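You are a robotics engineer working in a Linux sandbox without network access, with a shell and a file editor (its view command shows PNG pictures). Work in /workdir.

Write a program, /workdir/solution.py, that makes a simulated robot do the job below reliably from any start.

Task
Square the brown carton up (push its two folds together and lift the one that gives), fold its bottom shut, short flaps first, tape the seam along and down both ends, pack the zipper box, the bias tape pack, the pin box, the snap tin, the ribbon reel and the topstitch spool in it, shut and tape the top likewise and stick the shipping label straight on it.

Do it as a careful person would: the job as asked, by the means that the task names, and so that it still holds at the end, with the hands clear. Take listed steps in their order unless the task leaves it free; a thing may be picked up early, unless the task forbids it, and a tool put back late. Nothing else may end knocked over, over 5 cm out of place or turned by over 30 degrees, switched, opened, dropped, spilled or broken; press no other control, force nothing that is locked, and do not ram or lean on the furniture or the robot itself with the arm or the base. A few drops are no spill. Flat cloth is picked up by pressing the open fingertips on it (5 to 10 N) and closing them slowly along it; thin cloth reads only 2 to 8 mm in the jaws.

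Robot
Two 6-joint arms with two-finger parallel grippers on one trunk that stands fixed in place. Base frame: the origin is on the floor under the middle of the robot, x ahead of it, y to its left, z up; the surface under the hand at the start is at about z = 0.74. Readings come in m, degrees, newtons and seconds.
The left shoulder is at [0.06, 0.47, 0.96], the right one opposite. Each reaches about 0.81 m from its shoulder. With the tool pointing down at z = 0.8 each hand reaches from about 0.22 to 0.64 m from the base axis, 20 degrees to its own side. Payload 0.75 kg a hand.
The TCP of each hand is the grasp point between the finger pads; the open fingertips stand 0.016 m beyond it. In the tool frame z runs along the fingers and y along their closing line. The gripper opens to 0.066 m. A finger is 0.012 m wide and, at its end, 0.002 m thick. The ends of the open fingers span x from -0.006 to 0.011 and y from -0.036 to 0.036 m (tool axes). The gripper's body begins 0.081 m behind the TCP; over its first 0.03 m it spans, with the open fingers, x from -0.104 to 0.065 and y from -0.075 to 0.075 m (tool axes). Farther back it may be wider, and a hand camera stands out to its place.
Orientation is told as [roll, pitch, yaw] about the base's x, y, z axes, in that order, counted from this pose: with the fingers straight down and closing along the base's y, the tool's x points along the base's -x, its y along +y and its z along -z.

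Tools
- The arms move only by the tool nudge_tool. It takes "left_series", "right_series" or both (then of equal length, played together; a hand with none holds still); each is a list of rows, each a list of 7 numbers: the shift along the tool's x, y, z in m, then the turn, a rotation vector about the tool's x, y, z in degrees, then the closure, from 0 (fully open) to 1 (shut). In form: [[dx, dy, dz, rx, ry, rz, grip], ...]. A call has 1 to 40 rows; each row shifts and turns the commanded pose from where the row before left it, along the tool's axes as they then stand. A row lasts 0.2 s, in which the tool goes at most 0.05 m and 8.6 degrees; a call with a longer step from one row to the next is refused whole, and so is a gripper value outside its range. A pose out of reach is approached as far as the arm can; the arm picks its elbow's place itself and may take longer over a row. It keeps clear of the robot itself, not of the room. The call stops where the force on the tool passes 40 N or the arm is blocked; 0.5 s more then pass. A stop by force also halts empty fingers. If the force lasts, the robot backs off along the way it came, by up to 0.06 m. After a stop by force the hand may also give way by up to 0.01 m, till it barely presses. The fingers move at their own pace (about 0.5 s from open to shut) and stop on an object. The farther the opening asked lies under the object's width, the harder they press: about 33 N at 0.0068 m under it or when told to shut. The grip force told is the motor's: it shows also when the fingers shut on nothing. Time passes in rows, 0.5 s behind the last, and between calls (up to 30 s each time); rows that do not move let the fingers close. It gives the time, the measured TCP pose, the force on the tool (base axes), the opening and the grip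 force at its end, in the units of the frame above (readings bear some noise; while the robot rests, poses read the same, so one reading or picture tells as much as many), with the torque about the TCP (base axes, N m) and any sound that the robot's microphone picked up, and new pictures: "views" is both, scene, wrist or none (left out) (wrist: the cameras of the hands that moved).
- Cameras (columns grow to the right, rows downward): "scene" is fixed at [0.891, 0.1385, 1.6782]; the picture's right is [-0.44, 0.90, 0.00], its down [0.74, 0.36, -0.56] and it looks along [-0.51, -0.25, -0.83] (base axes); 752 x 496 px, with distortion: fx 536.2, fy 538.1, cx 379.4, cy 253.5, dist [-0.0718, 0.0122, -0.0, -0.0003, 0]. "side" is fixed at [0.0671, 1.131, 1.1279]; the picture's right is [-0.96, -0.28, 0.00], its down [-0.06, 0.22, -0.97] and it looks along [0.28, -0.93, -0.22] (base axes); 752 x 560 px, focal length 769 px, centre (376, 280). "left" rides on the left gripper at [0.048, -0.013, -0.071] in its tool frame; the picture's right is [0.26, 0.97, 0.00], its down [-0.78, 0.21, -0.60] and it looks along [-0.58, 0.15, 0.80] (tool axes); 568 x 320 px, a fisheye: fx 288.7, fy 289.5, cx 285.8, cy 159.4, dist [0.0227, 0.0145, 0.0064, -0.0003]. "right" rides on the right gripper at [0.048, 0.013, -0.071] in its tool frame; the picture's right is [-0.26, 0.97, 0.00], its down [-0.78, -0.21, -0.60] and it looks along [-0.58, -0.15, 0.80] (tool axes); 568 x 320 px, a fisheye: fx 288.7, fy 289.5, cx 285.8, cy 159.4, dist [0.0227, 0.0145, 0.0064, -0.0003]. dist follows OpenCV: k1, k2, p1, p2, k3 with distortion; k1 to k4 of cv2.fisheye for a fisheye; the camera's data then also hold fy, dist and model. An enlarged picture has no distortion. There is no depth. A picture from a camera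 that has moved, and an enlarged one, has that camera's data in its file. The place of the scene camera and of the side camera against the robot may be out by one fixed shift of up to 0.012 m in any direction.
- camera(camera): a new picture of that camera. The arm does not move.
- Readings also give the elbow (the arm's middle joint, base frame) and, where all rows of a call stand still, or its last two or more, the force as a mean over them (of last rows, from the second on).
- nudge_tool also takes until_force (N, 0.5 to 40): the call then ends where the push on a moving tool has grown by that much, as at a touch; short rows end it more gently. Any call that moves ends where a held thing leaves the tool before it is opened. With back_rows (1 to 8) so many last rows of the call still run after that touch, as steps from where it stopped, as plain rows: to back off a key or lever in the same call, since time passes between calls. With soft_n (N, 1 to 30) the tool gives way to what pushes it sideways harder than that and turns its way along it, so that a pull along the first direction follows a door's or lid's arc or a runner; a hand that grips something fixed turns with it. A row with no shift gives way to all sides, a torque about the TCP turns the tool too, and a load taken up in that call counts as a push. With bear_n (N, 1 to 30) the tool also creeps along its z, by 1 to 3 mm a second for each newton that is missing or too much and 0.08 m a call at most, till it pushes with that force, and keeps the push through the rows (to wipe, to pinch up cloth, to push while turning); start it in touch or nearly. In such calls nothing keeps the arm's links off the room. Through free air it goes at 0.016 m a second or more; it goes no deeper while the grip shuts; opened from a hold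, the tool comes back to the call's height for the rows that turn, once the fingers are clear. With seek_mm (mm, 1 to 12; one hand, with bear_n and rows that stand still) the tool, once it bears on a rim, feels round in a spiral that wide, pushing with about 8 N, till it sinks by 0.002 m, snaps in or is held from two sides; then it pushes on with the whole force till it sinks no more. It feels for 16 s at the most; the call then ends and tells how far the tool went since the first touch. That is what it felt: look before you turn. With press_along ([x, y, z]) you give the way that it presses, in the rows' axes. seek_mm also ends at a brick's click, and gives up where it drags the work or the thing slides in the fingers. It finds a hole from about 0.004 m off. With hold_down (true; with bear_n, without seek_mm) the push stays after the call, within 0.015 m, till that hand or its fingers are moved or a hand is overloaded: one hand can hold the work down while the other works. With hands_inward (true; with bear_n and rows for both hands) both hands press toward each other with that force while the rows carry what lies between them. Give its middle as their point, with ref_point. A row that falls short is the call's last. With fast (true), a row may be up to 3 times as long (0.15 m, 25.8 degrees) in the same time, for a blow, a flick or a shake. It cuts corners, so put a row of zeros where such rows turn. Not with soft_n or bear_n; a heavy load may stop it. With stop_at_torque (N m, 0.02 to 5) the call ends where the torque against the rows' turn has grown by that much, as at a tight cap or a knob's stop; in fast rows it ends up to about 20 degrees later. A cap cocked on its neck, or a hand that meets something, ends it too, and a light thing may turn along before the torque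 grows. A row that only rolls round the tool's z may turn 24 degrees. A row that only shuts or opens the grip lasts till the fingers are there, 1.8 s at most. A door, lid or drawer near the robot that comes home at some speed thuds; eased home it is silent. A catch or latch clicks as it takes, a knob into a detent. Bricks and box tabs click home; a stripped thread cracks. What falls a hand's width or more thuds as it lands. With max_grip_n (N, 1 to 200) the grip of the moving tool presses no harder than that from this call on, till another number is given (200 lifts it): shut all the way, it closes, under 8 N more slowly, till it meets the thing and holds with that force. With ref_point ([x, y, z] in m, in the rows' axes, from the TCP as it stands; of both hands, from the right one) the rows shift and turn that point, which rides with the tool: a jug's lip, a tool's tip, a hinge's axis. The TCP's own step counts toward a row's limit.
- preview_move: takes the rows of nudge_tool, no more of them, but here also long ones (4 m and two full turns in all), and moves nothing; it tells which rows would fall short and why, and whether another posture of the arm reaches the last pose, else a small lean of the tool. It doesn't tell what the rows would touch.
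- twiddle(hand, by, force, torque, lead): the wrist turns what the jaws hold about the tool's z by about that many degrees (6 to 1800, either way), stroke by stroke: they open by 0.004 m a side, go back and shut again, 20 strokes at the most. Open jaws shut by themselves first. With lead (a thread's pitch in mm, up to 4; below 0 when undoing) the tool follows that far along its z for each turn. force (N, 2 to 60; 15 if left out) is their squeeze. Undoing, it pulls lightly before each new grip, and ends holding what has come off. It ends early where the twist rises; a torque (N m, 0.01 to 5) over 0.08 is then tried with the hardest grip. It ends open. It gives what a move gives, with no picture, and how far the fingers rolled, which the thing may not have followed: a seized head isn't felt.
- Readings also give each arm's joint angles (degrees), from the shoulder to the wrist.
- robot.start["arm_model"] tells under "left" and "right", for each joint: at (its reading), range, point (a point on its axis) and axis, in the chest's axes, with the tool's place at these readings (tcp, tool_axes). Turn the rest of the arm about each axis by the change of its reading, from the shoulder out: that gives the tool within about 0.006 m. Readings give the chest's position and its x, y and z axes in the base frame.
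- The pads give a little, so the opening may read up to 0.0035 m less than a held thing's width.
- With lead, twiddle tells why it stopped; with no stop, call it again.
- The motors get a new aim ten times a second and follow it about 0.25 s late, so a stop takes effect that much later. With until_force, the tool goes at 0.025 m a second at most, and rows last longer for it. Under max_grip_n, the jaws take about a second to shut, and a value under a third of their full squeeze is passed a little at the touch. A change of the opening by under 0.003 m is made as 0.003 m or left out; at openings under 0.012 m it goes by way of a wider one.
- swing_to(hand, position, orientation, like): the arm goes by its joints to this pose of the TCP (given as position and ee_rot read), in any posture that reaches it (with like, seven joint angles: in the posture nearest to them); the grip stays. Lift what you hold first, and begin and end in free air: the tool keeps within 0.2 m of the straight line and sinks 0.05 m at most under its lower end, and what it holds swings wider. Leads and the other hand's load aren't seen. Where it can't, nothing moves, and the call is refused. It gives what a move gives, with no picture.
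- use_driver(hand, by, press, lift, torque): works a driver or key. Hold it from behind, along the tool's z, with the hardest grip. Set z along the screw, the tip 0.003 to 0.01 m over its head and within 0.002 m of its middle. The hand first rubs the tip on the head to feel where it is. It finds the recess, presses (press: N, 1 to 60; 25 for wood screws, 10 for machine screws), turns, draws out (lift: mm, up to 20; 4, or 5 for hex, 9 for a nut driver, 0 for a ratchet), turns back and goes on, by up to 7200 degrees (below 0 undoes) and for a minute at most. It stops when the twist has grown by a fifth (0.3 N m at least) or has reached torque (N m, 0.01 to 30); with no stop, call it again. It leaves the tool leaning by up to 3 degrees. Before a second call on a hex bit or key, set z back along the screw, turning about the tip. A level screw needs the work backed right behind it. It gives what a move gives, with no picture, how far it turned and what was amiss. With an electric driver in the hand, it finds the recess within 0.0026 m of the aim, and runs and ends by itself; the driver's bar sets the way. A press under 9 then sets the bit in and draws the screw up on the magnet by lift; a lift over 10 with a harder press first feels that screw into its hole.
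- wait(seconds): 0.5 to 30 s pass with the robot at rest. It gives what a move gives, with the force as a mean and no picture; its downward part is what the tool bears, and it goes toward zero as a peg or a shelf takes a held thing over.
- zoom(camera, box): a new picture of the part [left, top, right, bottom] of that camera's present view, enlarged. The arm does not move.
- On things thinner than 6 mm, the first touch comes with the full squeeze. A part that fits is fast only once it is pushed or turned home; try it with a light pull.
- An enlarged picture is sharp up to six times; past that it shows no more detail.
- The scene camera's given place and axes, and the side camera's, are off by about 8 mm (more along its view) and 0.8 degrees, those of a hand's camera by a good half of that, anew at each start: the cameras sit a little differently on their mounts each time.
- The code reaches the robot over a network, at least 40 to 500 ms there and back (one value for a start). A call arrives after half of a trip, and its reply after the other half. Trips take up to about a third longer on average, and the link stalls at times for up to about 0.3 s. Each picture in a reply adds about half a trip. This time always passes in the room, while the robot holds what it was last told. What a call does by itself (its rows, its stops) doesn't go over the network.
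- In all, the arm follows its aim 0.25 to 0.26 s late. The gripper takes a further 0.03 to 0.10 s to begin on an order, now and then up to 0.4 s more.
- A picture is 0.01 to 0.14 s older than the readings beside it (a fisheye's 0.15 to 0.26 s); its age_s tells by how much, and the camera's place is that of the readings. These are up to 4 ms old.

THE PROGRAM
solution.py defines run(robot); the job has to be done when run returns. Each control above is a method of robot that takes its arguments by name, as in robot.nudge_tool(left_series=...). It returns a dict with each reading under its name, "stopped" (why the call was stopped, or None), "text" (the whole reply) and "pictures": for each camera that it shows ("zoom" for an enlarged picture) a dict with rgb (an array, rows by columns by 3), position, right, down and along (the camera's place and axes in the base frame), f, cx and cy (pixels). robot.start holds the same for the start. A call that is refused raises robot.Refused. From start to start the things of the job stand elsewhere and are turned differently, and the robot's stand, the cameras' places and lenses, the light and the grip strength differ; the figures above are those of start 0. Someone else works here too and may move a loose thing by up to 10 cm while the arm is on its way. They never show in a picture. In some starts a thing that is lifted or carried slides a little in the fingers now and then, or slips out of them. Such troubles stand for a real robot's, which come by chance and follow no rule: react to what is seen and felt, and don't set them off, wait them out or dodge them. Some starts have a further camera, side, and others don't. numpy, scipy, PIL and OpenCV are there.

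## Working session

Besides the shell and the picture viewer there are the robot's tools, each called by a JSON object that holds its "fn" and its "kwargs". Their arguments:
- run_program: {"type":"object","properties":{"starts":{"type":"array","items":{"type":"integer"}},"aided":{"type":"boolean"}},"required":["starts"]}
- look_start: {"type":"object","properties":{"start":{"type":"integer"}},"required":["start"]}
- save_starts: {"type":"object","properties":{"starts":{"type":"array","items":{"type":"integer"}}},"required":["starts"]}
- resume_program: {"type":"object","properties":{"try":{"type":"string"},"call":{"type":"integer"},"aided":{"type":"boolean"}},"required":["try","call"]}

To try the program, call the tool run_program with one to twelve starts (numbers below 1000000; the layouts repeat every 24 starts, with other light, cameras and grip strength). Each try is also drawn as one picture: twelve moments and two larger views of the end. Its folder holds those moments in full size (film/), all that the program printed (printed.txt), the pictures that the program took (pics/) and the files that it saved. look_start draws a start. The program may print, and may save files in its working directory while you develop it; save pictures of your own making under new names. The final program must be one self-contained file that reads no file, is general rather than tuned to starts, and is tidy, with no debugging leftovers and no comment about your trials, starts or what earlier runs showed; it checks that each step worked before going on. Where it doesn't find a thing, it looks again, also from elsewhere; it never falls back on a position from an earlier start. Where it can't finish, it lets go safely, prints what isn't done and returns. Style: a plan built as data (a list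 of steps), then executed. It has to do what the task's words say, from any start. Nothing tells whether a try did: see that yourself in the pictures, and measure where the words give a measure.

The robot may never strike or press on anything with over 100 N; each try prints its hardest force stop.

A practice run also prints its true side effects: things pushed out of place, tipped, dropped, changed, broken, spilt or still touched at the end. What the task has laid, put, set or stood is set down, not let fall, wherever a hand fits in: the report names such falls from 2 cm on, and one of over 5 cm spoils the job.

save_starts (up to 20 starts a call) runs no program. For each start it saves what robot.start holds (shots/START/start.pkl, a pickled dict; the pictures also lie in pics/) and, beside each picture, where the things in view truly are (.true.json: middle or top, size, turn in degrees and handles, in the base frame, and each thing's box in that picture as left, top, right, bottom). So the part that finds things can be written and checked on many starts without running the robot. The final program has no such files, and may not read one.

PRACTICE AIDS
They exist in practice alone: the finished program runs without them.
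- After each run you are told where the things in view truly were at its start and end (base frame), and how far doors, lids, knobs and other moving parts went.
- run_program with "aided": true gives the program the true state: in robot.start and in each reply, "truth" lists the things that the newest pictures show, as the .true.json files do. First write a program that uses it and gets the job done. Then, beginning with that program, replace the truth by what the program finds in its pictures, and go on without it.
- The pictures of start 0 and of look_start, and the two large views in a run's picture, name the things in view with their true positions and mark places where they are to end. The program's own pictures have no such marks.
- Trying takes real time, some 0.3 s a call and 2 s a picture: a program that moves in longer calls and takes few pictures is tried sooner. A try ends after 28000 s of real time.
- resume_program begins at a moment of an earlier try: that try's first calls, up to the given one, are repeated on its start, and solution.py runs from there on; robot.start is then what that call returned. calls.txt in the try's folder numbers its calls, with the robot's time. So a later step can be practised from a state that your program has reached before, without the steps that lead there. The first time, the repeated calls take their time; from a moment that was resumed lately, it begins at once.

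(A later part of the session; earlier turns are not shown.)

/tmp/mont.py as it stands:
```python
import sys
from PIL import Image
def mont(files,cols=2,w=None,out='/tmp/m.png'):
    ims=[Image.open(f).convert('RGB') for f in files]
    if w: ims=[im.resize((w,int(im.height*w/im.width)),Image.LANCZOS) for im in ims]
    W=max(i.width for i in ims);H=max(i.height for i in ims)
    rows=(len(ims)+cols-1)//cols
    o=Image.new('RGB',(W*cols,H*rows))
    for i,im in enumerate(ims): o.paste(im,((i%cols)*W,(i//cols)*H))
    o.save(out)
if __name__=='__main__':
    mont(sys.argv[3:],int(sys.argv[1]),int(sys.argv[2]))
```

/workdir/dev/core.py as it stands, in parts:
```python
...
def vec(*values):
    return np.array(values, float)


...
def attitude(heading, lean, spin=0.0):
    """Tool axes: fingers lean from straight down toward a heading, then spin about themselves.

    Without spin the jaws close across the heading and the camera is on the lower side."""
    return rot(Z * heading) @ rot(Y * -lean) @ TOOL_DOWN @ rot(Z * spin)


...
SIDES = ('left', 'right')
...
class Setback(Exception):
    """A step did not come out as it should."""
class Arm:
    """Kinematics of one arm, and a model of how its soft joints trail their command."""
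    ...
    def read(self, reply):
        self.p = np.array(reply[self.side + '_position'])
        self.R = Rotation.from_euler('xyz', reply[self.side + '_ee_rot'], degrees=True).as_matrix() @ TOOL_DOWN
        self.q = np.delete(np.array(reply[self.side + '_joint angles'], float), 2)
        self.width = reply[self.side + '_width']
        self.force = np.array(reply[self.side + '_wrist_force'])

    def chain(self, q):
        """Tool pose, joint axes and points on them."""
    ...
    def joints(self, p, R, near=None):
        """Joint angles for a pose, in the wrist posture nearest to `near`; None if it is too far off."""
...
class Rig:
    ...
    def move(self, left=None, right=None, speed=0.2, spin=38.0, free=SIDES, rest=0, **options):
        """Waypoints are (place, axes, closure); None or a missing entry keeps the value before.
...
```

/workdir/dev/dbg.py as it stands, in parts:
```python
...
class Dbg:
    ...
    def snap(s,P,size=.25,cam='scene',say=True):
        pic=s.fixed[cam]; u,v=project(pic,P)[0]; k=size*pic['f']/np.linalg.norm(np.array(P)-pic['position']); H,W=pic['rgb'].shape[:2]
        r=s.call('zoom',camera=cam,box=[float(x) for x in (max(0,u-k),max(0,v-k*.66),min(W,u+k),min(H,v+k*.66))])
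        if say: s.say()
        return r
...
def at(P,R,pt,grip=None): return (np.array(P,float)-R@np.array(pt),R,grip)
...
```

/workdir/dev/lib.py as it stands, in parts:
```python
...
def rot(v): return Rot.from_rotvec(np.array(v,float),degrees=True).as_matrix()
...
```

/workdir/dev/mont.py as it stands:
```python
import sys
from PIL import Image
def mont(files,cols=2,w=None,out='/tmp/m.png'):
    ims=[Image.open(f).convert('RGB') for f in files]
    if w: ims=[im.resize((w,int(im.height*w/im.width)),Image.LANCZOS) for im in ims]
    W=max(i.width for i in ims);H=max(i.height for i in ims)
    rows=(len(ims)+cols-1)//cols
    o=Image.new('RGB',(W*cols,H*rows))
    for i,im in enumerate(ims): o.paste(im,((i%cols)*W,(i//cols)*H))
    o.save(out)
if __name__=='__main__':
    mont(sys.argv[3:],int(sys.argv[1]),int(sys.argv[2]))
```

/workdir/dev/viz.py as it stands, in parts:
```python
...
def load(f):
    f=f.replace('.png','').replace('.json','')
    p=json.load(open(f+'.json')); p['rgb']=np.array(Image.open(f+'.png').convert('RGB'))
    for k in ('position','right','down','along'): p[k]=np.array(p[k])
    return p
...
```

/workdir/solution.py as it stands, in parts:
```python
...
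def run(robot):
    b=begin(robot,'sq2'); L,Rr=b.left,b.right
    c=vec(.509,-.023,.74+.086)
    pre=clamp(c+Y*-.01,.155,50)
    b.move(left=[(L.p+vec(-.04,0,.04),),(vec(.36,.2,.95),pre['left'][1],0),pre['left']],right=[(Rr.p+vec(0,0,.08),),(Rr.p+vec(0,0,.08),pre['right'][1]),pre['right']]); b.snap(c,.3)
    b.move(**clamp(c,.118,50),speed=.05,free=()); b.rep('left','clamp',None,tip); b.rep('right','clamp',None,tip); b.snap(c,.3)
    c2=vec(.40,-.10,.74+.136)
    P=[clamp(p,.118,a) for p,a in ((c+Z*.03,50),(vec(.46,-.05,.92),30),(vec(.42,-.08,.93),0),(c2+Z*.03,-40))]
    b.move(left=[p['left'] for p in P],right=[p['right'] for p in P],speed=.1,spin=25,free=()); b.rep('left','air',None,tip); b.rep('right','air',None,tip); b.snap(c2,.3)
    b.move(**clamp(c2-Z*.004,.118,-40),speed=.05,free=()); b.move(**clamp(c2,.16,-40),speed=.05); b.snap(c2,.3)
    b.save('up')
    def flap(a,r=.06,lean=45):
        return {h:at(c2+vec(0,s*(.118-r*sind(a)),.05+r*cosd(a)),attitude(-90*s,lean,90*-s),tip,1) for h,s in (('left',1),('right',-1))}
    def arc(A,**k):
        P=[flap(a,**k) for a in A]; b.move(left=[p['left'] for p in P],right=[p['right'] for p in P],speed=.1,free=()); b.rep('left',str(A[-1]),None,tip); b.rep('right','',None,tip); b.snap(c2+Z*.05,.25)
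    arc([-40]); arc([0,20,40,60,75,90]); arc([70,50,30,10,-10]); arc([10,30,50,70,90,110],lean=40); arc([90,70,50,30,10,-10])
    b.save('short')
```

```bash
cd /workdir && cat dev/core.py && cat dev/dbg.py && cat dev/dry.py
```

```text
import numpy as np
from scipy.spatial.transform import Rotation

# ---------------------------------------------------------------- geometry

X, Y, Z = np.eye(3)
TOOL_DOWN = np.diag([-1.0, 1.0, -1.0])


def vec(*values):
    return np.array(values, float)


def unit(v):
    return np.asarray(v, float) / np.linalg.norm(v)


def rot(vector):
    """Rotation matrix of a rotation vector in degrees."""
    return Rotation.from_rotvec(np.array(vector, float), degrees=True).as_matrix()


def rotvec(matrix):
    return Rotation.from_matrix(matrix).as_rotvec(degrees=True)


def sind(angle):
    return np.sin(np.radians(angle))


def cosd(angle):
    return np.cos(np.radians(angle))


def wrap(angle, period=360.0):
    return (angle + period / 2) % period - period / 2


def attitude(heading, lean, spin=0.0):
    """Tool axes: fingers lean from straight down toward a heading, then spin about themselves.

    Without spin the jaws close across the heading and the camera is on the lower side."""
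    return rot(Z * heading) @ rot(Y * -lean) @ TOOL_DOWN @ rot(Z * spin)


# ---------------------------------------------------------------- arms

SIDES = ('left', 'right')
UPPER_ARM, FOREARM, HAND = vec(0.0595, 0, 0.3), 0.3, 0.2
JOINT_MIN, JOINT_MAX = vec(-170, -104, 6, -174, -104, -174), vec(170, 69, 176, 174, 125, 174)
ROW_SHIFT, ROW_TURN, CALL_ROWS = 0.0495, 8.5, 40
OPENING = 0.066


class Setback(Exception):
    """A step did not come out as it should."""


class Arm:
    """Kinematics of one arm, and a model of how its soft joints trail their command."""

    def __init__(self, side):
        self.side = side
        self.sign = 1.0 if side == 'right' else -1.0
        self.shoulder = vec(0.06, -0.47 * self.sign, 0.96)
        self.way = np.zeros(6)
        self.grip = 0.0
        self.load = 1.0

    def read(self, reply):
        self.p = np.array(reply[self.side + '_position'])
        self.R = Rotation.from_euler('xyz', reply[self.side + '_ee_rot'], degrees=True).as_matrix() @ TOOL_DOWN
        self.q = np.delete(np.array(reply[self.side + '_joint angles'], float), 2)
        self.width = reply[self.side + '_width']
        self.force = np.array(reply[self.side + '_wrist_force'])

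    def chain(self, q):
        """Tool pose, joint axes and points on them."""
        waist = rot(Z * self.sign * q[0])
        upper = waist @ rot(Y * q[1])
        elbow = self.shoulder + upper @ UPPER_ARM
        fore = upper @ rot(Y * q[2]) @ rot(Z * self.sign * q[3])
        wrist = elbow + FOREARM * fore[:, 2]
        R = fore @ rot(Y * q[4]) @ rot(Z * self.sign * q[5])
        axes = np.array([self.sign * Z, waist[:, 1], waist[:, 1], self.sign * fore[:, 2], fore[:, 1],
                         self.sign * R[:, 2]])
        points = np.array([self.shoulder, self.shoulder, elbow, wrist, wrist, wrist])
        return wrist + HAND * R[:, 2], R, axes, points

    def joints(self, p, R, near=None):
        """Joint angles for a pose, in the wrist posture nearest to `near`; None if it is too far off."""
        w = p - HAND * R[:, 2] - self.shoulder
        a, b, d = np.linalg.norm(UPPER_ARM), FOREARM, np.linalg.norm(w)
        if d > a + b - 0.001:
            return None
        bend = np.arccos(np.clip((d * d - a * a - b * b) / (2 * a * b), -1, 1))
        rise = np.arctan2(np.hypot(w[0], w[1]), w[2]) - np.arctan2(b * np.sin(bend), a + b * np.cos(bend))
        waist, crook = np.arctan2(w[1], w[0]), np.arctan2(UPPER_ARM[0], UPPER_ARM[2])
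        M = (rot(Z * np.degrees(waist)) @ rot(Y * np.degrees(rise + bend))).T @ R
        q = np.degrees([self.sign * waist, rise - crook, bend + crook, self.sign * np.arctan2(M[1, 2], M[0, 2]),
                        np.arccos(np.clip(M[2, 2], -1, 1)), self.sign * np.arctan2(M[2, 1], -M[2, 0])])
        if near is None:
            return q
        options = [q, q * vec(1, 1, 1, 1, -1, 1) + vec(0, 0, 0, 180, 0, 180)]
        return min((near + wrap(option - near) for option in options), key=lambda o: np.abs(o - near).sum())

    def lag(self, q, way):
        """How far each joint rests from its command after turning the given way: sag less friction."""
        p, R, axes, points = self.chain(q)
        lever = -np.cross(axes, p - 0.11 * R[:, 2] - points)[:, 2] * self.load
        friction = vec(0.22, 0.33 + 1.7 * abs(lever[1]), 0.5, 0.18, 0.28, 0.22)
        return vec(0, 2.4, 1.3, 5.0, 3.0, 0) * lever - way * friction

    def rebase(self):
        """In free air the command follows from the readings."""
        self.goal = (self.p, self.R)
        self.goal_q = self.joints(self.p, self.R, self.q)
        if self.goal_q is None:
            self.goal_q = self.q
        self.aim = self.chain(self.goal_q - self.lag(self.goal_q, self.way))[:2]

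    def command(self, p, R):
        """The pose to ask for, so that the arm comes to the one given."""
        q = self.joints(p, R, self.goal_q)
        if q is None or (q < JOINT_MIN).any() or (q > JOINT_MAX).any():
            raise Setback(f'the {self.side} arm does not reach {np.round(p, 3)}, joints {q}')
        self.way = np.clip(self.way + (q - self.goal_q) / 0.15, -1, 1)
        self.goal, self.goal_q = (p, R), q
        return self.chain(q - self.lag(q, self.way))[:2]


def between(a, b, share):
    return a[0] + (b[0] - a[0]) * share, a[1] @ rot(rotvec(a[1].T @ b[1]) * share)


def row_count(a, b, shift, turn):
    return max(1, int(np.ceil(max(np.linalg.norm(b[0] - a[0]) / shift,
                                  np.linalg.norm(rotvec(a[1].T @ b[1])) / turn) - 1e-6)))


class Rig:
    """Moves both hands through waypoints given in the base frame."""

    def __init__(self, robot):
        self.robot = robot
        self.arms = {side: Arm(side) for side in SIDES}
        self.left, self.right = self.arms['left'], self.arms['right']
        self.note(robot.start)
        for arm in self.arms.values():
            arm.rebase()

    def note(self, reply):
        self.reply = reply
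        for arm in self.arms.values():
            arm.read(reply)

    def call(self, name, **arguments):
        return getattr(self.robot, name)(**arguments)

    def move(self, left=None, right=None, speed=0.2, spin=38.0, free=SIDES, rest=0, **options):
        """Waypoints are (place, axes, closure); None or a missing entry keeps the value before.

        `free` names the hands that end in free air. Returns why the move was stopped, or None."""
        paths = {side: path if isinstance(path, list) else [path]
                 for side, path in zip(SIDES, (left, right)) if path is not None}
        rows = {side: [] for side in paths}
        for index in range(max(map(len, paths.values()))):
            starts, ends = {}, {}
            for side, path in paths.items():
                arm = self.arms[side]
                p, R, grip = (*path[min(index, len(path) - 1)], None, None)[:3]
                starts[side] = arm.goal
                ends[side] = (arm.goal[0] if p is None else p, arm.goal[1] if R is None else R)
                arm.grip = arm.grip if grip is None else float(grip)
            count = max(row_count(starts[side], ends[side], speed * 0.2, spin * 0.2) for side in paths)
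            for step in range(1, count + 1):
                self.add_rows(rows, {side: self.arms[side].command(*between(starts[side], ends[side], step / count))
                                     for side in paths})
        for _ in range(rest):
            self.add_rows(rows, {side: self.arms[side].aim for side in paths})
        for first in range(0, len(rows[next(iter(paths))]), CALL_ROWS):
            series = {side + '_series': rows[side][first:first + CALL_ROWS] for side in paths}
            self.note(self.call('nudge_tool', views='none', **series, **options))
            if self.reply['stopped']:
                break
        for side in paths:
            arm = self.arms[side]
            if self.reply['stopped'] or side in free:
                arm.rebase()
            if self.reply['stopped']:
                arm.aim = (arm.p, arm.R)
        return self.reply['stopped']

    def add_rows(self, rows, aims):
        starts = {side: self.arms[side].aim for side in aims}
        count = max(row_count(starts[side], aims[side], ROW_SHIFT, ROW_TURN) for side in aims)
        for side, aim in aims.items():
            arm = self.arms[side]
            for step in range(1, count + 1):
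                (p, R), arm.aim = arm.aim, between(starts[side], aim, step / count)
                rows[side].append([*map(float, R.T @ (arm.aim[0] - p)), *map(float, rotvec(R.T @ arm.aim[1])),
                                   arm.grip])

    def settle(self, within=0.002, tries=3, **poses):
        """Corrects hands in free air until they read close to their poses."""
        for _ in range(tries):
            poses = {side: pose for side, pose in poses.items()
                     if np.linalg.norm(self.arms[side].p - pose[0]) > within}
            if not poses:
                return
            self.move(**poses, rest=1)
import os,pickle,time
from core import *
import lib
from lib import project,truth
np.set_printoptions(precision=3,suppress=True,linewidth=160)
f_=lambda v:','.join('%d'%round(x) for x in v)
class Dbg:
    n=0; quiet=False
    def call(s,name,**a):
        s.n+=1; r=getattr(s.robot,name)(**a)
        if name not in('camera','zoom'):
            for ln in r['text'].split('\n'):
                if not any(ln.startswith(k) for k in ('t:','left_','right_','chest','stops so','stopped')) and 'joints allow' not in ln and ln.strip(): print('   NOTE',s.n,ln[:200])
            if r['stopped']: print('   STOP',s.n,r['stopped'][:160])
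        if 'truth' in r and r['truth']: s.T={**getattr(s,'T',{}),**truth(r)}; s.Tnow=truth(r)
        return r
    def rep(s,h,tag='',want=None,pt=(0,0,0),q=False):
        a=s.arms[h]; g=want or a.goal; pt=np.array(pt)
        print(f"[{s.n}]{tag} {h[0]} p={f_((a.p+a.R@pt)*1000)} e={f_((a.p+a.R@pt-g[0]-g[1]@pt)*1000)} r={f_(rotvec(a.R@g[1].T))} F={f_(a.force)} w={a.width*1000:.0f}"+(f" q={f_(a.q)}" if q else ''))
    def snap(s,P,size=.25,cam='scene',say=True):
        pic=s.fixed[cam]; u,v=project(pic,P)[0]; k=size*pic['f']/np.linalg.norm(np.array(P)-pic['position']); H,W=pic['rgb'].shape[:2]
        r=s.call('zoom',camera=cam,box=[float(x) for x in (max(0,u-k),max(0,v-k*.66),min(W,u+k),min(H,v+k*.66))])
        if say: s.say()
        return r
    def say(s):
        T=getattr(s,'Tnow',{}); out=[]
        for n,t in sorted(T.items()):
            if 'now' in t and 'back wall' not in n: out.append(''.join(w[0] for w in n.split()[2:4])+'=%d'%t['now'])
        o=lambda n:(f"{n.split()[-1]}({f_(np.array(T[n]['centre'])*1000)} yaw {T[n].get('yaw')} tilt {T[n].get('tilt')}) " if n in T else '')
        print(f'   [{s.n}] T',o('brown carton')+o('red tape gun'),' '.join(out))
    def save(s,name):
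        pickle.dump({k:v for k,v in s.__dict__.items() if k not in('robot','reply')},open(f'/workdir/dev/st/{name}.pkl','wb')); print('SAVED',name,'at call',s.n)
class DRig(Dbg,Rig): pass
def begin(robot,name=None,cls=DRig):
    if name:
        b=cls.__new__(cls); b.__dict__.update(pickle.load(open(f'/workdir/dev/st/{name}.pkl','rb'))); b.robot=robot
        if 'left_position' in robot.start: b.note(robot.start)
    else:
        b=cls(robot); b.fixed={k:v for k,v in robot.start['pictures'].items() if k in('scene','side')}; b.T=b.Tnow=truth(robot.start)
    return b
def at(P,R,pt,grip=None): return (np.array(P,float)-R@np.array(pt),R,grip)
from scipy.optimize import least_squares
def gun_true(b,guess):
    t=b.T['red tape gun']; c=np.array(t['centre']); h=np.array(t['handles'][0])
    def res(x):
        G=rot(x)@guess; hz=np.hypot(G[0,0],G[1,0])
        return np.r_[(G@vec(-.093,-.017,0)-(h-c))*1000,np.degrees(np.arccos(G[2,2]))-t['tilt'],wrap(np.degrees(np.arctan2(G[1,0],G[0,0]))-t['yaw'])*hz*(hz>.3)]
    s=least_squares(res,np.zeros(3)); return c,rot(s.x)@guess
def gun_in_tool(b,guess,say=True):
    r=b.right; c,G=gun_true(b,r.R@guess); Gt=r.R.T@G; ro=r.R.T@(c+G@vec(.141,-.05,0)-r.p)
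    if say: print('      gun: roller',f_((c+G@vec(.141,-.05,0))*1000),'in tool',f_(ro*1000),'turn',f_(rotvec(Gt@TOOL_DOWN)),'w',f_(G[:,2]*100),'phi %.0f'%np.degrees(np.arctan2(-G[2,1],-G[2,0])))
    return Gt,ro
"""dry run: python3 dev/dry.py START  (ideal arms, no contacts but a crude table)"""
import sys,json,pickle,importlib.util,os
sys.path.insert(0,'/workdir/dev')
from core import *
import lib,dbg
class Fake:
    class Refused(Exception): pass
    def __init__(s,k):
        s.start=pickle.load(open(f'/workdir/shots/{k}/start.pkl','rb')); T={}
        for c in ('left','right','side','scene'):
            f=f'/workdir/shots/{k}/pics/000_{c}.true.json'
            if os.path.exists(f): T.update({t['name']:t for t in json.load(open(f))['things']})
        s.start['truth']=list(T.values()); s.A={h:Arm(h) for h in SIDES}; s.t=0; s.minq5=99
        for a in s.A.values(): a.read(s.start); a.rebase()
    def adopt(s,b):
        import copy; s.A=copy.deepcopy(b.arms)
    def reply(s):
        r=dict(s.start,text='',stopped=None,t=s.t)
        for h,a in s.A.items():
            r[h+'_position']=a.p; r[h+'_ee_rot']=lib.R2rpy(a.R); r[h+'_joint angles']=np.insert(a.q,2,0); r[h+'_width']=max(.02*(a.grip>.9),.066*(1-a.grip))
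        return r
    def nudge_tool(s,**k):
        for h,a in s.A.items():
            for row in k.get(h+'_series',[]):
                assert np.linalg.norm(row[:3])<=.05 and np.linalg.norm(row[3:6])<=8.6
                a.aim=(a.aim[0]+a.aim[1]@row[:3],a.aim[1]@rot(row[3:6])); a.grip=row[6]
                qc=a.joints(*a.aim,a.q)
                if qc is None: continue
                lo=qc+a.lag(a.q,np.ones(6)); hi=qc+a.lag(a.q,-np.ones(6)); q=np.clip(a.q,lo,hi)
                if np.abs(q-a.q).max()>22: print('   DRY: fast joints',h,np.round(a.q),np.round(q))
                a.q=q; a.p,a.R=a.chain(q)[:2]
        s.t+=.2*max(len(k.get(h+'_series',[])) for h in SIDES)+.7
        return s.reply()
    def wait(s,seconds): s.t+=seconds; return s.reply()
    def camera(s,camera): return dict(pictures=s.start['pictures'],truth=s.start['truth'])
    def zoom(s,camera,box): return dict(pictures={'zoom':s.start['pictures'][camera]},truth=s.start['truth'])
if __name__=='__main__':
    f=Fake(int(sys.argv[1])); dbg.Dbg.save=lambda s,n:None; dbg.Dbg.say=lambda s:None
    ob=dbg.begin
    def begin(robot,name=None,**k):
        if name: st=robot.start; robot.start={}; b=ob(robot,name,**k); robot.start=st; robot.adopt(b); return b
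        return ob(robot,name,**k)
    dbg.begin=begin
    if len(sys.argv)<3: dbg.Dbg.rep=lambda *a,**k:None
    os.chdir('/tmp'); sp=importlib.util.spec_from_file_location('sol','/workdir/solution.py'); m=importlib.util.module_from_spec(sp); sp.loader.exec_module(m); m.run(f); print('dry ok, t=%.0f'%f.t)
```

```bash
cd /workdir && cat > /tmp/t1.py <<'EOF'
import sys; sys.path.insert(0,'/workdir/dev')
from dbg import *
import pickle
st=pickle.load(open('/workdir/dev/st/sq2.pkl','rb'))
tip=vec(0,0,.016)
def clamp(c,half,alpha,beta=40):
    out={}
    for h,s in (('left',1),('right',-1)):
        R=rot(Y*-alpha)@attitude(-90*s,90-beta,0)
        out[h]=at(c+Y*s*half,R,tip,0)
    return out
for h,a in st['arms'].items():
    print(h,a.p,a.q)
    for c,al in ((vec(.509,-.033,.826),50),(vec(.46,-.05,.92),30),(vec(.42,-.08,.93),0),(vec(.4,-.1,.876),-40)):
        for half in (.155,.118):
            p,R,_=clamp(c,half,al)[h]; print('  ',al,half,a.joints(p,R))
EOF
python3 /tmp/t1.py; cat dev/lib.py | head -60; nproc; free -g
```

```text
left [ 0.356 -0.079  0.75 ] [ 73.3  61.6  60.8 -56.7  49.3   9. ]
   50 0.155 [ 28.045  36.179 110.885 134.858  38.842 147.77 ]
   50 0.118 [ 32.648  38.169 106.201 138.725  35.105 147.693]
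   30 0.155 [  31.115   18.298  109.996   87.537   29.354 -146.291]
   30 0.118 [  35.584   21.35   104.927   86.017   25.915 -141.52 ]
   0 0.155 [ 32.521  21.656  97.909  61.146  47.517 -96.025]
   0 0.118 [ 36.515  25.134  92.142  59.516  45.596 -90.891]
   -40 0.155 [ 30.171  41.708  80.98   65.339  73.183 -70.898]
   -40 0.118 [ 33.724  45.14   74.217  65.816  71.785 -66.399]
right [ 0.458 -0.293  0.855] [  5.2  25.6 108.7  57.   57.  -31.5]
   50 0.155 [ 18.784  33.569 117.209 126.57   44.879 148.235]
   50 0.118 [ 24.137  34.886 113.988 131.428  41.592 147.921]
   30 0.155 [  16.757   12.265  119.614   84.511   40.076 -153.861]
   30 0.118 [  22.441   14.092  116.763   86.535   35.903 -151.662]
   0 0.155 [  10.932   12.07   112.933   59.492   60.81  -112.89 ]
   0 0.118 [  16.485   13.447  110.863   60.925   57.189 -109.541]
   -40 0.155 [  6.583  31.934 100.074  54.256  84.848 -88.532]
   -40 0.118 [ 11.398  32.745  98.501  57.157  82.304 -85.859]
import numpy as np, time, os, pickle
from scipy.spatial.transform import Rotation as Rot
R0=np.diag([-1.,1.,-1.])
def rpy2R(e): return Rot.from_euler('xyz',e,degrees=True).as_matrix()@R0
def R2rpy(R): return Rot.from_matrix(R@R0).as_euler('xyz',degrees=True)
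def rv(R): return Rot.from_matrix(R).as_rotvec(degrees=True)
def rot(v): return Rot.from_rotvec(np.array(v,float),degrees=True).as_matrix()
def unit(v): v=np.array(v,float); return v/np.linalg.norm(v)
def frame(z,y=None,x=None):
    z=unit(z)
    if y is not None:
        y=np.array(y,float); y=unit(y-z*(y@z)); return np.c_[np.cross(y,z),y,z]
    x=np.array(x,float); x=unit(x-z*(x@z)); return np.c_[x,np.cross(z,x),z]
class Bot:
    def __init__(s,robot):
        s.r=robot; s.last=robot.start; s.n=0
        s.cmd={h:s.meas(h) for h in ('left','right')}
        s.g={'left':0.,'right':0.}
    def meas(s,h): return np.array(s.last[h+'_position']),rpy2R(s.last[h+'_ee_rot'])
    def rep(s,h,tag='',q=False):
        p,R=s.meas(h); c,C=s.cmd[h]
        f=lambda v:','.join('%d'%round(x) for x in v)
        print(f"[{s.n}]{tag} {h[0]} p={f(p*1000)} e={f((p-c)*1000)} r={f(rv(R@C.T))} F={f(s.last[h+'_wrist_force'])} w={s.last[h+'_width']*1000:.0f}"+(f" q={f(s.last[h+'_joint angles'])}" if q else ''))
    def move(s,left=None,right=None,step=.03,turn=7.,views='none',hold=0,**kw):
        W={h:(w if isinstance(w,list) else [w]) for h,w in (('left',left),('right',right)) if w is not None}
        K=max(len(w) for w in W.values()); P={h:[(*s.cmd[h],s.g[h])] for h in W}
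        for k in range(K):
            tg={}
            for h,w in W.items():
                a=P[h][-1]; b=list(w[min(k,len(w)-1)])+[None]*3
                tg[h]=tuple(a[i] if b[i] is None else b[i] for i in range(3))
            n=int(max(1,max(np.ceil(max(np.linalg.norm(tg[h][0]-P[h][-1][0])/step,np.linalg.norm(rv(P[h][-1][1].T@tg[h][1]))/turn)-1e-6) for h in W)))
            for h in W:
                a=P[h][-1]; b=tg[h]; w=rv(a[1].T@b[1])
                for i in range(1,n+1): P[h].append((a[0]+(np.array(b[0])-a[0])*i/n,a[1]@rot(w*i/n),b[2]))
        for h in W: P[h]+= [P[h][-1]]*hold
        N=len(P[h])-1
        for i0 in range(0,N,40):
            i1=min(N,i0+40); args={}
            for h in W:
                args[h+'_series']=[[*map(float,a[1].T@(b[0]-a[0])),*map(float,rv(a[1].T@b[1])),float(b[2])] for a,b in zip(P[h][i0:i1],P[h][i0+1:i1+1])]
            s.last=s.r.nudge_tool(views=views if i1==N else 'none',**args,**kw); s.n+=1
            for ln in s.last['text'].split('\n'):
                if not any(ln.startswith(k) for k in ('t:','left_','right_','chest','stopped','stops so')) and 'joints allow' not in ln and ln.strip(): print('   NOTE',s.n,ln[:260])
            for h in W: s.cmd[h]=P[h][i1][:2]; s.g[h]=P[h][i1][2]
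            if s.last['stopped']:
                print('STOP',s.last['stopped'][:90])
                for h in W: s.cmd[h]=s.meas(h)
                break
        return s.last
    def cam(s,c):
        s.n+=1; return s.r.camera(camera=c)
    def zoom(s,c,b):
        s.n+=1; return s.r.zoom(camera=c,box=[float(v) for v in b])
    def wait(s,t):
        s.n+=1; s.last=s.r.wait(seconds=t); return s.last
SH={'left':np.array([.06,.47,.96]),'right':np.array([.06,-.47,.96])}
def ik(h,p,R,flip=False):
    """readings (waist, shoulder, elbow, roll, pitch, wrist) or None"""
    w=np.array(p)-.2*R[:,2]-SH[h]; az=np.arctan2(w[1],w[0]); r=np.hypot(w[0],w[1]); d=np.hypot(r,w[2])
2
               total        used        free      shared  buff/cache   available
Mem:               3           0           3           0           0           3
Swap:              0           0           0
```

```bash
cd /workdir && cat > /tmp/t1.py <<'EOF'
import sys; sys.path.insert(0,'/workdir/dev')
from dbg import *
tip=vec(0,0,.016)
def clamp(c,half,alpha,beta=40,spin=0):
    out={}
    for h,s in (('left',1),('right',-1)):
        R=rot(Y*-alpha)@attitude(-90*s,90-beta,spin)
        out[h]=at(c+Y*s*half,R,tip,0)
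    return out
for beta in (40,30):
  for h in SIDES:
    a=Arm(h); print(h,beta)
    for c,al in ((vec(.509,-.033,.826),35),(vec(.43,-.05,.826),35),(vec(.43,-.05,.826),45),(vec(.42,-.08,.93),0),(vec(.4,-.1,.876),-45),(vec(.4,-.1,.876),-55)):
        for half in (.155,):
            p,R,_=clamp(c,half,al,beta)[h]; print('  ',c,al,half,a.joints(p,R))
EOF
python3 /tmp/t1.py
```

```text
left 40
   [ 0.509 -0.033  0.826] 35 0.155 [  26.298   35.102  105.4    109.176   33.653 -177.465]
   [ 0.43  -0.05   0.826] 35 0.155 [ 34.496  28.467 119.974 129.879  33.409 165.763]
   [ 0.43  -0.05   0.826] 45 0.155 [ 36.281  29.696 123.155 146.266  38.879 143.982]
   [ 0.42 -0.08  0.93] 0 0.155 [ 32.521  21.656  97.909  61.146  47.517 -96.025]
   [ 0.4   -0.1    0.876] -45 0.155 [ 29.661  43.908  78.481  66.226  76.699 -67.276]
   [ 0.4   -0.1    0.876] -55 0.155 [ 28.809  48.33   73.758  68.661  83.239 -60.111]
right 40
   [ 0.509 -0.033  0.826] 35 0.155 [ 17.511  32.242 111.616 104.437  39.778 179.781]
   [ 0.43  -0.05   0.826] 35 0.155 [ 18.921  24.007 130.199 117.018  42.783 164.699]
   [ 0.43  -0.05   0.826] 45 0.155 [ 20.111  25.618 133.668 130.73   47.989 144.966]
   [ 0.42 -0.08  0.93] 0 0.155 [  10.932   12.07   112.933   59.492   60.81  -112.89 ]
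   [ 0.4   -0.1    0.876] -45 0.155 [  6.45   34.197  97.746  54.357  88.174 -84.718]
   [ 0.4   -0.1    0.876] -55 0.155 [  6.23   38.696  93.449  55.208  94.534 -77.286]
left 30
   [ 0.509 -0.033  0.826] 35 0.155 [  22.578   39.653  103.015  108.189   46.536 -179.793]
   [ 0.43  -0.05   0.826] 35 0.155 [ 30.012  33.123 118.629 123.832  46.894 166.572]
   [ 0.43  -0.05   0.826] 45 0.155 [ 31.215  34.169 121.077 133.777  50.534 149.751]
   [ 0.42 -0.08  0.93] 0 0.155 [  30.011   23.001  102.66    78.417   49.952 -113.211]
   [ 0.4   -0.1    0.876] -45 0.155 [ 28.698  41.73   88.04   77.614  72.095 -77.518]
   [ 0.4   -0.1    0.876] -55 0.155 [ 28.012  45.106  84.598  78.666  77.412 -69.286]
right 30
   [ 0.509 -0.033  0.826] 35 0.155 [ 13.782  37.381 108.306 102.377  52.294 178.168]
   [ 0.43  -0.05   0.826] 35 0.155 [ 14.198  29.812 127.236 110.78   55.361 164.6  ]
   [ 0.43  -0.05   0.826] 45 0.155 [ 14.865  31.14  129.847 119.249  58.804 148.583]
   [ 0.42 -0.08  0.93] 0 0.155 [   7.585   15.185  115.593   70.502   65.598 -124.488]
   [ 0.4   -0.1    0.876] -45 0.155 [  3.839  33.953 104.135  62.836  86.205 -91.448]
   [ 0.4   -0.1    0.876] -55 0.155 [  3.731  37.476 100.808  63.002  91.169 -82.995]
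```

```bash
cd /workdir && python3 - <<'EOF'
import re
s=open('dev/core.py').read()
s=s.replace('''    def move(self, left=None, right=None, speed=0.2, spin=38.0, free=SIDES, rest=0, **options):
''','''    def move(self, left=None, right=None, speed=0.2, spin=38.0, free=SIDES, rest=0, **options):
''')
s=s.replace('''    def add_rows(self, rows, aims):''','''    def swing(self, side, p, R, grip=None):
        """Waypoints that take an arm to a pose by its joints, the wrist unwinding on the way."""
        arm = self.arms[side]
        q = arm.joints(p, R)
        if q is None:
            raise Setback(f'the {side} arm does not reach {np.round(p, 3)}')
        count = int(np.abs(q - arm.goal_q).max() / 6) + 1
        return [(*arm.chain(arm.goal_q + (q - arm.goal_q) * step / count)[:2], grip) for step in range(1, count + 1)]

    def add_rows(self, rows, aims):''')
open('dev/core.py','w').write(s)
s=open('solution.py').read()
s=s.replace("attitude(-90*s,90-beta,0)","attitude(-90*s,90-beta,180)")
s=s.replace("[(L.p+vec(-.04,0,.04),),(vec(.36,.2,.95),pre['left'][1],0),pre['left']]","[(L.p+vec(-.04,0,.04),),(vec(.34,.2,.95),pre['left'][1],0),pre['left']]")
open('solution.py','w').write(s)
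EOF
python3 dev/dry.py 23
```

```text
Traceback (most recent call last):
  File "/workdir/dev/dry.py", line 45, in <module>
    os.chdir('/tmp'); sp=importlib.util.spec_from_file_location('sol','/workdir/solution.py'); m=importlib.util.module_from_spec(sp); sp.loader.exec_module(m); m.run(f); print('dry ok, t=%.0f'%f.t)
                                                                                                                                                                ~~~~~^^^
  File "/workdir/solution.py", line 15, in run
    b.move(left=[(L.p+vec(-.04,0,.04),),(vec(.34,.2,.95),pre['left'][1],0),pre['left']],right=[(Rr.p+vec(0,0,.08),),(Rr.p+vec(0,0,.08),pre['right'][1]),pre['right']]); b.snap(c,.3)
    ~~~~~~^^^^^^^^^^^^^^^^^^^^^^^^^^^^^^^^^^^^^^^^^^^^^^^^^^^^^^^^^^^^^^^^^^^^^^^^^^^^^^^^^^^^^^^^^^^^^^^^^^^^^^^^^^^^^^^^^^^^^^^^^^^^^^^^^^^^^^^^^^^^^^^^^^^^^^^^^^^^
  File "/workdir/dev/core.py", line 177, in move
    self.add_rows(rows, {side: self.arms[side].command(*between(starts[side], ends[side], step / count))
                               ~~~~~~~~~~~~~~~~~~~~~~~^^^^^^^^^^^^^^^^^^^^^^^^^^^^^^^^^^^^^^^^^^^^^^^^^^
  File "/workdir/dev/core.py", line 126, in command
    raise Setback(f'the {self.side} arm does not reach {np.round(p, 3)}, joints {q}')
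core.Setback: the left arm does not reach [0.336 0.153 0.923], joints [  49.742    6.183  146.299 -177.482   44.286  -34.561]
```

```bash
cd /workdir && python3 - <<'EOF'
s=open('dev/core.py').read()
a=s.index("    def swing(self"); b=s.index("    def add_rows")
s=s[:a]+'''    def swing(self, **poses):
        """Takes hands through free air by their joints, so that the wrists unwind on the way."""
        ends = {side: self.arms[side].joints(*pose[:2]) for side, pose in poses.items()}
        if any(q is None for q in ends.values()):
            raise Setback('a hand does not reach its place')
        count = int(max(np.abs(q - self.arms[side].goal_q).max() for side, q in ends.items()) / 4) + 1
        paths = {side: [(*self.arms[side].chain(between_joints)[:2], (*poses[side], None)[2])
                        for between_joints in np.linspace(self.arms[side].goal_q, q, count + 1)[1:]]
                 for side, q in ends.items()}
        return self.move(**paths, speed=0.24, spin=42)

'''+s[b:]
open('dev/core.py','w').write(s)
s=open('solution.py').read()
a=s.index("    b.move(left=[(L.p+vec(-.04"); e=s.index("b.snap(c,.3)",a)
s=s[:a]+"""    b.move(left=[(L.p+vec(-.04,0,.04),),(vec(.34,.1,.92),)],right=[(Rr.p+vec(0,0,.08),)])
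    b.swing(**{h:(p[0]+Z*.1,p[1],0) for h,p in pre.items()}); b.move(**pre); """+s[e:]
open('solution.py','w').write(s)
EOF
python3 dev/dry.py 23
```

```text
dry ok, t=40
```

{"fn": "resume_program", "kwargs": {"try": "025_start23", "call": 40, "aided": true}}

```text
start 23: the program ran to its end; ended at 137 s after 22 calls; force stops 1, the hardest at 43 N; side effects: none; picture: runs/030_start23/film.png
truly, at the start (base frame, m): brown carton middle [0.477, -0.055, 0.742], turned -90.0 degrees; zipper box middle [0.337, 0.163, 0.754], turned -59.0 degrees; brown carton inside top [0.432, -0.055, 0.828], turned -90.0 degrees; bias tape pack middle [0.474, 0.132, 0.751], turned 70.0 degrees; pin box middle [0.558, 0.334, 0.752], turned 9.0 degrees; snap tin middle [0.445, 0.342, 0.755], turned 91.0 degrees; ribbon reel middle [0.467, 0.267, 0.754], turned 104.0 degrees; topstitch spool middle [0.377, 0.316, 0.768], turned 40.0 degrees; shipping label middle [0.672, 0.21, 0.815], turned -90.0 degrees; brown carton left bottom flap middle [0.387, -0.02, 0.749], turned to 0.0 degrees (shut 90.0, open 0.0); brown carton front bottom flap middle [0.383, -0.055, 0.742], turned to 0.0 degrees (shut 90.0, open 0.0); brown carton back bottom flap middle [0.383, -0.225, 0.752], turned to 0.0 degrees (shut 90.0, open 0.0); brown carton left wall middle [0.477, -0.02, 0.749], turned to 2.0 degrees (shut 90.0, open 0.0); brown carton right bottom flap middle [0.387, -0.26, 0.745], turned to -0.0 degrees (shut 90.0, open 0.0); brown carton back wall middle [0.477, -0.225, 0.752], turned to 178.0 degrees (shut 90.0, open 0.0); brown carton right wall middle [0.477, -0.26, 0.745], turned to 2.0 degrees (shut 90.0, open 0.0)
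truly, at the end (base frame, m): brown carton middle [0.597, -0.116, 0.742], turned -124.0 degrees; zipper box middle [0.337, 0.163, 0.754], turned -59.0 degrees; brown carton inside top [0.56, -0.092, 0.828], turned -124.0 degrees; bias tape pack middle [0.472, 0.162, 0.751], turned 80.0 degrees; pin box middle [0.558, 0.334, 0.752], turned 9.0 degrees; snap tin middle [0.445, 0.342, 0.755], turned 91.0 degrees; ribbon reel middle [0.467, 0.267, 0.754], turned 104.0 degrees; topstitch spool middle [0.377, 0.316, 0.768], turned 40.0 degrees; shipping label middle [0.672, 0.21, 0.815], turned -90.0 degrees; brown carton back bottom flap middle [0.447, -0.172, 0.855], turned to 1.4 degrees (shut 90.0, open 0.0); brown carton back wall middle [0.525, -0.224, 0.856], turned to 139.7 degrees (shut 90.0, open 0.0); brown carton right bottom flap middle [0.419, -0.221, 0.797], turned to 0.4 degrees (shut 90.0, open 0.0); brown carton right wall middle [0.494, -0.271, 0.797], turned to 40.4 degrees (shut 90.0, open 0.0); brown carton back top flap middle [0.603, -0.276, 0.856], turned to -0.9 degrees (shut 90.0, open 0.0); brown carton left bottom flap middle [0.553, -0.02, 0.8], turned to 0.9 degrees (shut 90.0, open 0.0); brown carton right top flap middle [0.569, -0.321, 0.797], turned to -0.1 degrees (shut 90.0, open 0.0)
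truly, parts that move: brown carton left bottom flap turns from 90 (shut) to 0 (open) degrees: 0 at the start, -1.1 to 1.3 on the way, 0.9 at the end; brown carton front bottom flap turns from 90 (shut) to 0 (open) degrees: 0 at the start, -0.3 to 1.2 on the way, 0.5 at the end; brown carton back bottom flap turns from 90 (shut) to 0 (open) degrees: 0 at the start, 0 to 1.4 on the way, 1.4 at the end; brown carton left wall turns from 90 (shut) to 0 (open) degrees: 2 at the start, 2 to 81.8 on the way, 81.7 at the end; brown carton right bottom flap turns from 90 (shut) to 0 (open) degrees: -0 at the start, -0 to 1.2 on the way, 0.4 at the end; brown carton back wall turns from 90 (shut) to 0 (open) degrees: 178 at the start, 45 to 178 on the way, 139.7 at the end; brown carton right wall turns from 90 (shut) to 0 (open) degrees: 2 at the start, 2 to 135 on the way, 40.4 at the end; brown carton right top flap turns from 90 (shut) to 0 (open) degrees: -0 at the start, -0.1 to -0 on the way, -0.1 at the end
   [45] T carton(528,-19,745 yaw -97.0 tilt 4)  lb=0 lt=1 lw=79 rb=0 rt=0 rw=79
   STOP 46 stopped in row 4 (right hand): the force on the tool passed its limit at 43 N (the readings are from after the stop); the commanded pose is now the measured one
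[46]clamp l p=511,117,826 e=0,0,0 r=0,0,0 F=2,-2,0 w=66
[46]clamp r p=528,-171,892 e=0,0,0 r=0,0,0 F=0,2,1 w=66
   [47] T carton(535,-17,742 yaw -96.0 tilt 0)  lb=1 lt=1 lw=81 rb=0 rt=0 rw=81
[48]air l p=400,18,914 e=0,0,8 r=0,-1,0 F=-4,2,1 w=66
[48]air r p=402,-218,913 e=2,0,7 r=1,-1,0 F=-4,-1,1 w=66
   [49] T carton(578,-124,742 yaw -119.0 tilt 0)  bb=1 bt=0 lb=0 rb=1 rt=0 rw=54
   [52] T carton(597,-116,742 yaw -124.0 tilt 0)  bb=1 bt=0 lb=0 rb=0 rt=0 rw=38
SAVED up at call 52
[53]-40 l p=400,56,972 e=0,0,0 r=0,0,0 F=3,-3,0 w=0
[53] r p=401,-257,973 e=1,-1,1 r=0,0,0 F=5,1,0 w=0
   [54] T carton(597,-116,742 yaw -124.0 tilt 0)  bb=1 bt=0 lb=0 rb=0 rt=0 rw=40
[55]90 l p=400,-42,924 e=0,0,-2 r=0,0,0 F=0,0,1 w=0
[55] r p=400,-157,928 e=0,1,2 r=0,0,0 F=0,0,2 w=0
   [56] T carton(597,-116,742 yaw -124.0 tilt 0)  bb=1 bt=0 fb=0 lb=0 rb=0 rw=40
[57]-10 l p=401,28,986 e=1,-1,1 r=0,0,0 F=3,-4,0 w=0
[57] r p=400,-228,986 e=0,0,1 r=0,0,0 F=4,1,0 w=0
   [58] T carton(597,-116,742 yaw -124.0 tilt 0)  bb=1 bt=0 lb=0 rb=0 rt=0 rw=40
[59]110 l p=400,-38,903 e=0,1,-3 r=0,0,0 F=0,0,2 w=0
[59] r p=401,-162,907 e=1,0,1 r=0,0,0 F=1,0,1 w=0
   [60] T carton(597,-116,742 yaw -124.0 tilt 0)  bb=1 bt=0 fb=0 lb=0 rb=0 rw=40
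[61]-10 l p=400,29,986 e=0,0,1 r=0,0,0 F=3,-3,-1 w=0
[61] r p=401,-228,986 e=1,0,1 r=0,0,0 F=4,1,0 w=0
   [62] T carton(597,-116,742 yaw -124.0 tilt 0)  bb=1 bt=0 lb=0 rb=0 rt=0 rw=40
SAVED short at call 62
```

```bash
cd /workdir && cat runs/030_start23/printed.txt | head; ls runs/030_start23/pics | tail -12; python3 dev/mont.py 2 700 $(ls runs/030_start23/pics/*zoom.png | tail -10 | head -4)
```

```text
   [45] T carton(528,-19,745 yaw -97.0 tilt 4)  lb=0 lt=1 lw=79 rb=0 rt=0 rw=79
   STOP 46 stopped in row 4 (right hand): the force on the tool passed its limit at 43 N (the readings are from after the stop); the commanded pose is now the measured one
[46]clamp l p=511,117,826 e=0,0,0 r=0,0,0 F=2,-2,0 w=66
[46]clamp r p=528,-171,892 e=0,0,0 r=0,0,0 F=0,2,1 w=66
   [47] T carton(535,-17,742 yaw -96.0 tilt 0)  lb=1 lt=1 lw=81 rb=0 rt=0 rw=81
[48]air l p=400,18,914 e=0,0,8 r=0,-1,0 F=-4,2,1 w=66
[48]air r p=402,-218,913 e=2,0,7 r=1,-1,0 F=-4,-1,1 w=66
   [49] T carton(578,-124,742 yaw -119.0 tilt 0)  bb=1 bt=0 lb=0 rb=1 rt=0 rw=54
   [52] T carton(597,-116,742 yaw -124.0 tilt 0)  bb=1 bt=0 lb=0 rb=0 rt=0 rw=38
SAVED up at call 52
067_zoom.json
067_zoom.png
070_zoom.json
070_zoom.png
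072_zoom.json
072_zoom.png
075_zoom.json
075_zoom.png
077_zoom.json
077_zoom.png
080_zoom.json
080_zoom.png
```

View /tmp/m.png

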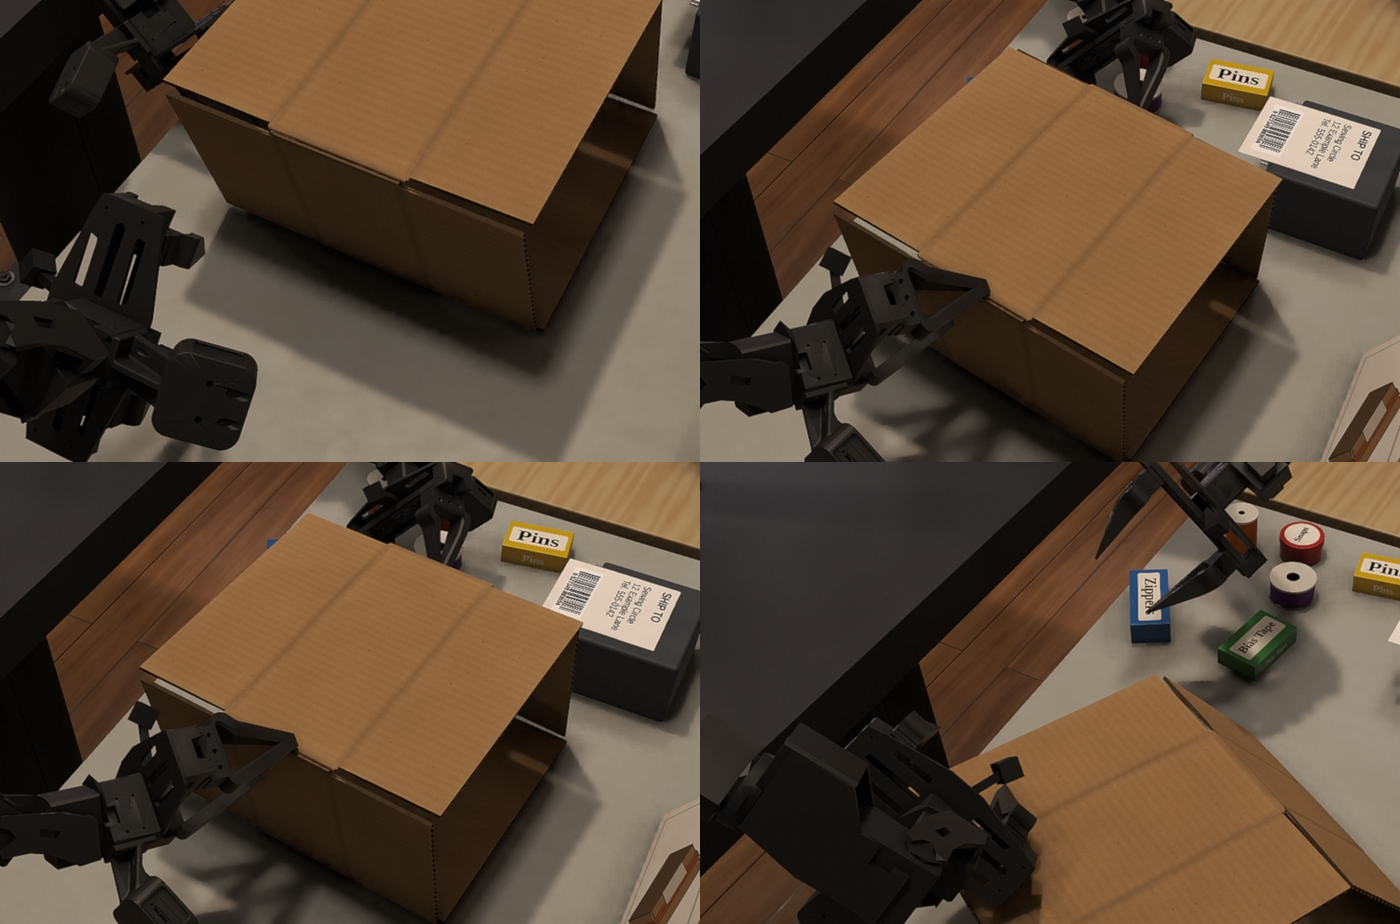

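```bash
cd /workdir && python3 - <<'EOF'
s=open('solution.py').read()
s=s.replace("pre=clamp(c+Y*-.01,.155,50)","pre=clamp(c+Y*-.025,.18,50)")
open('solution.py','w').write(s)
EOF
python3 dev/dry.py 23
```

```text
dry ok, t=40
```

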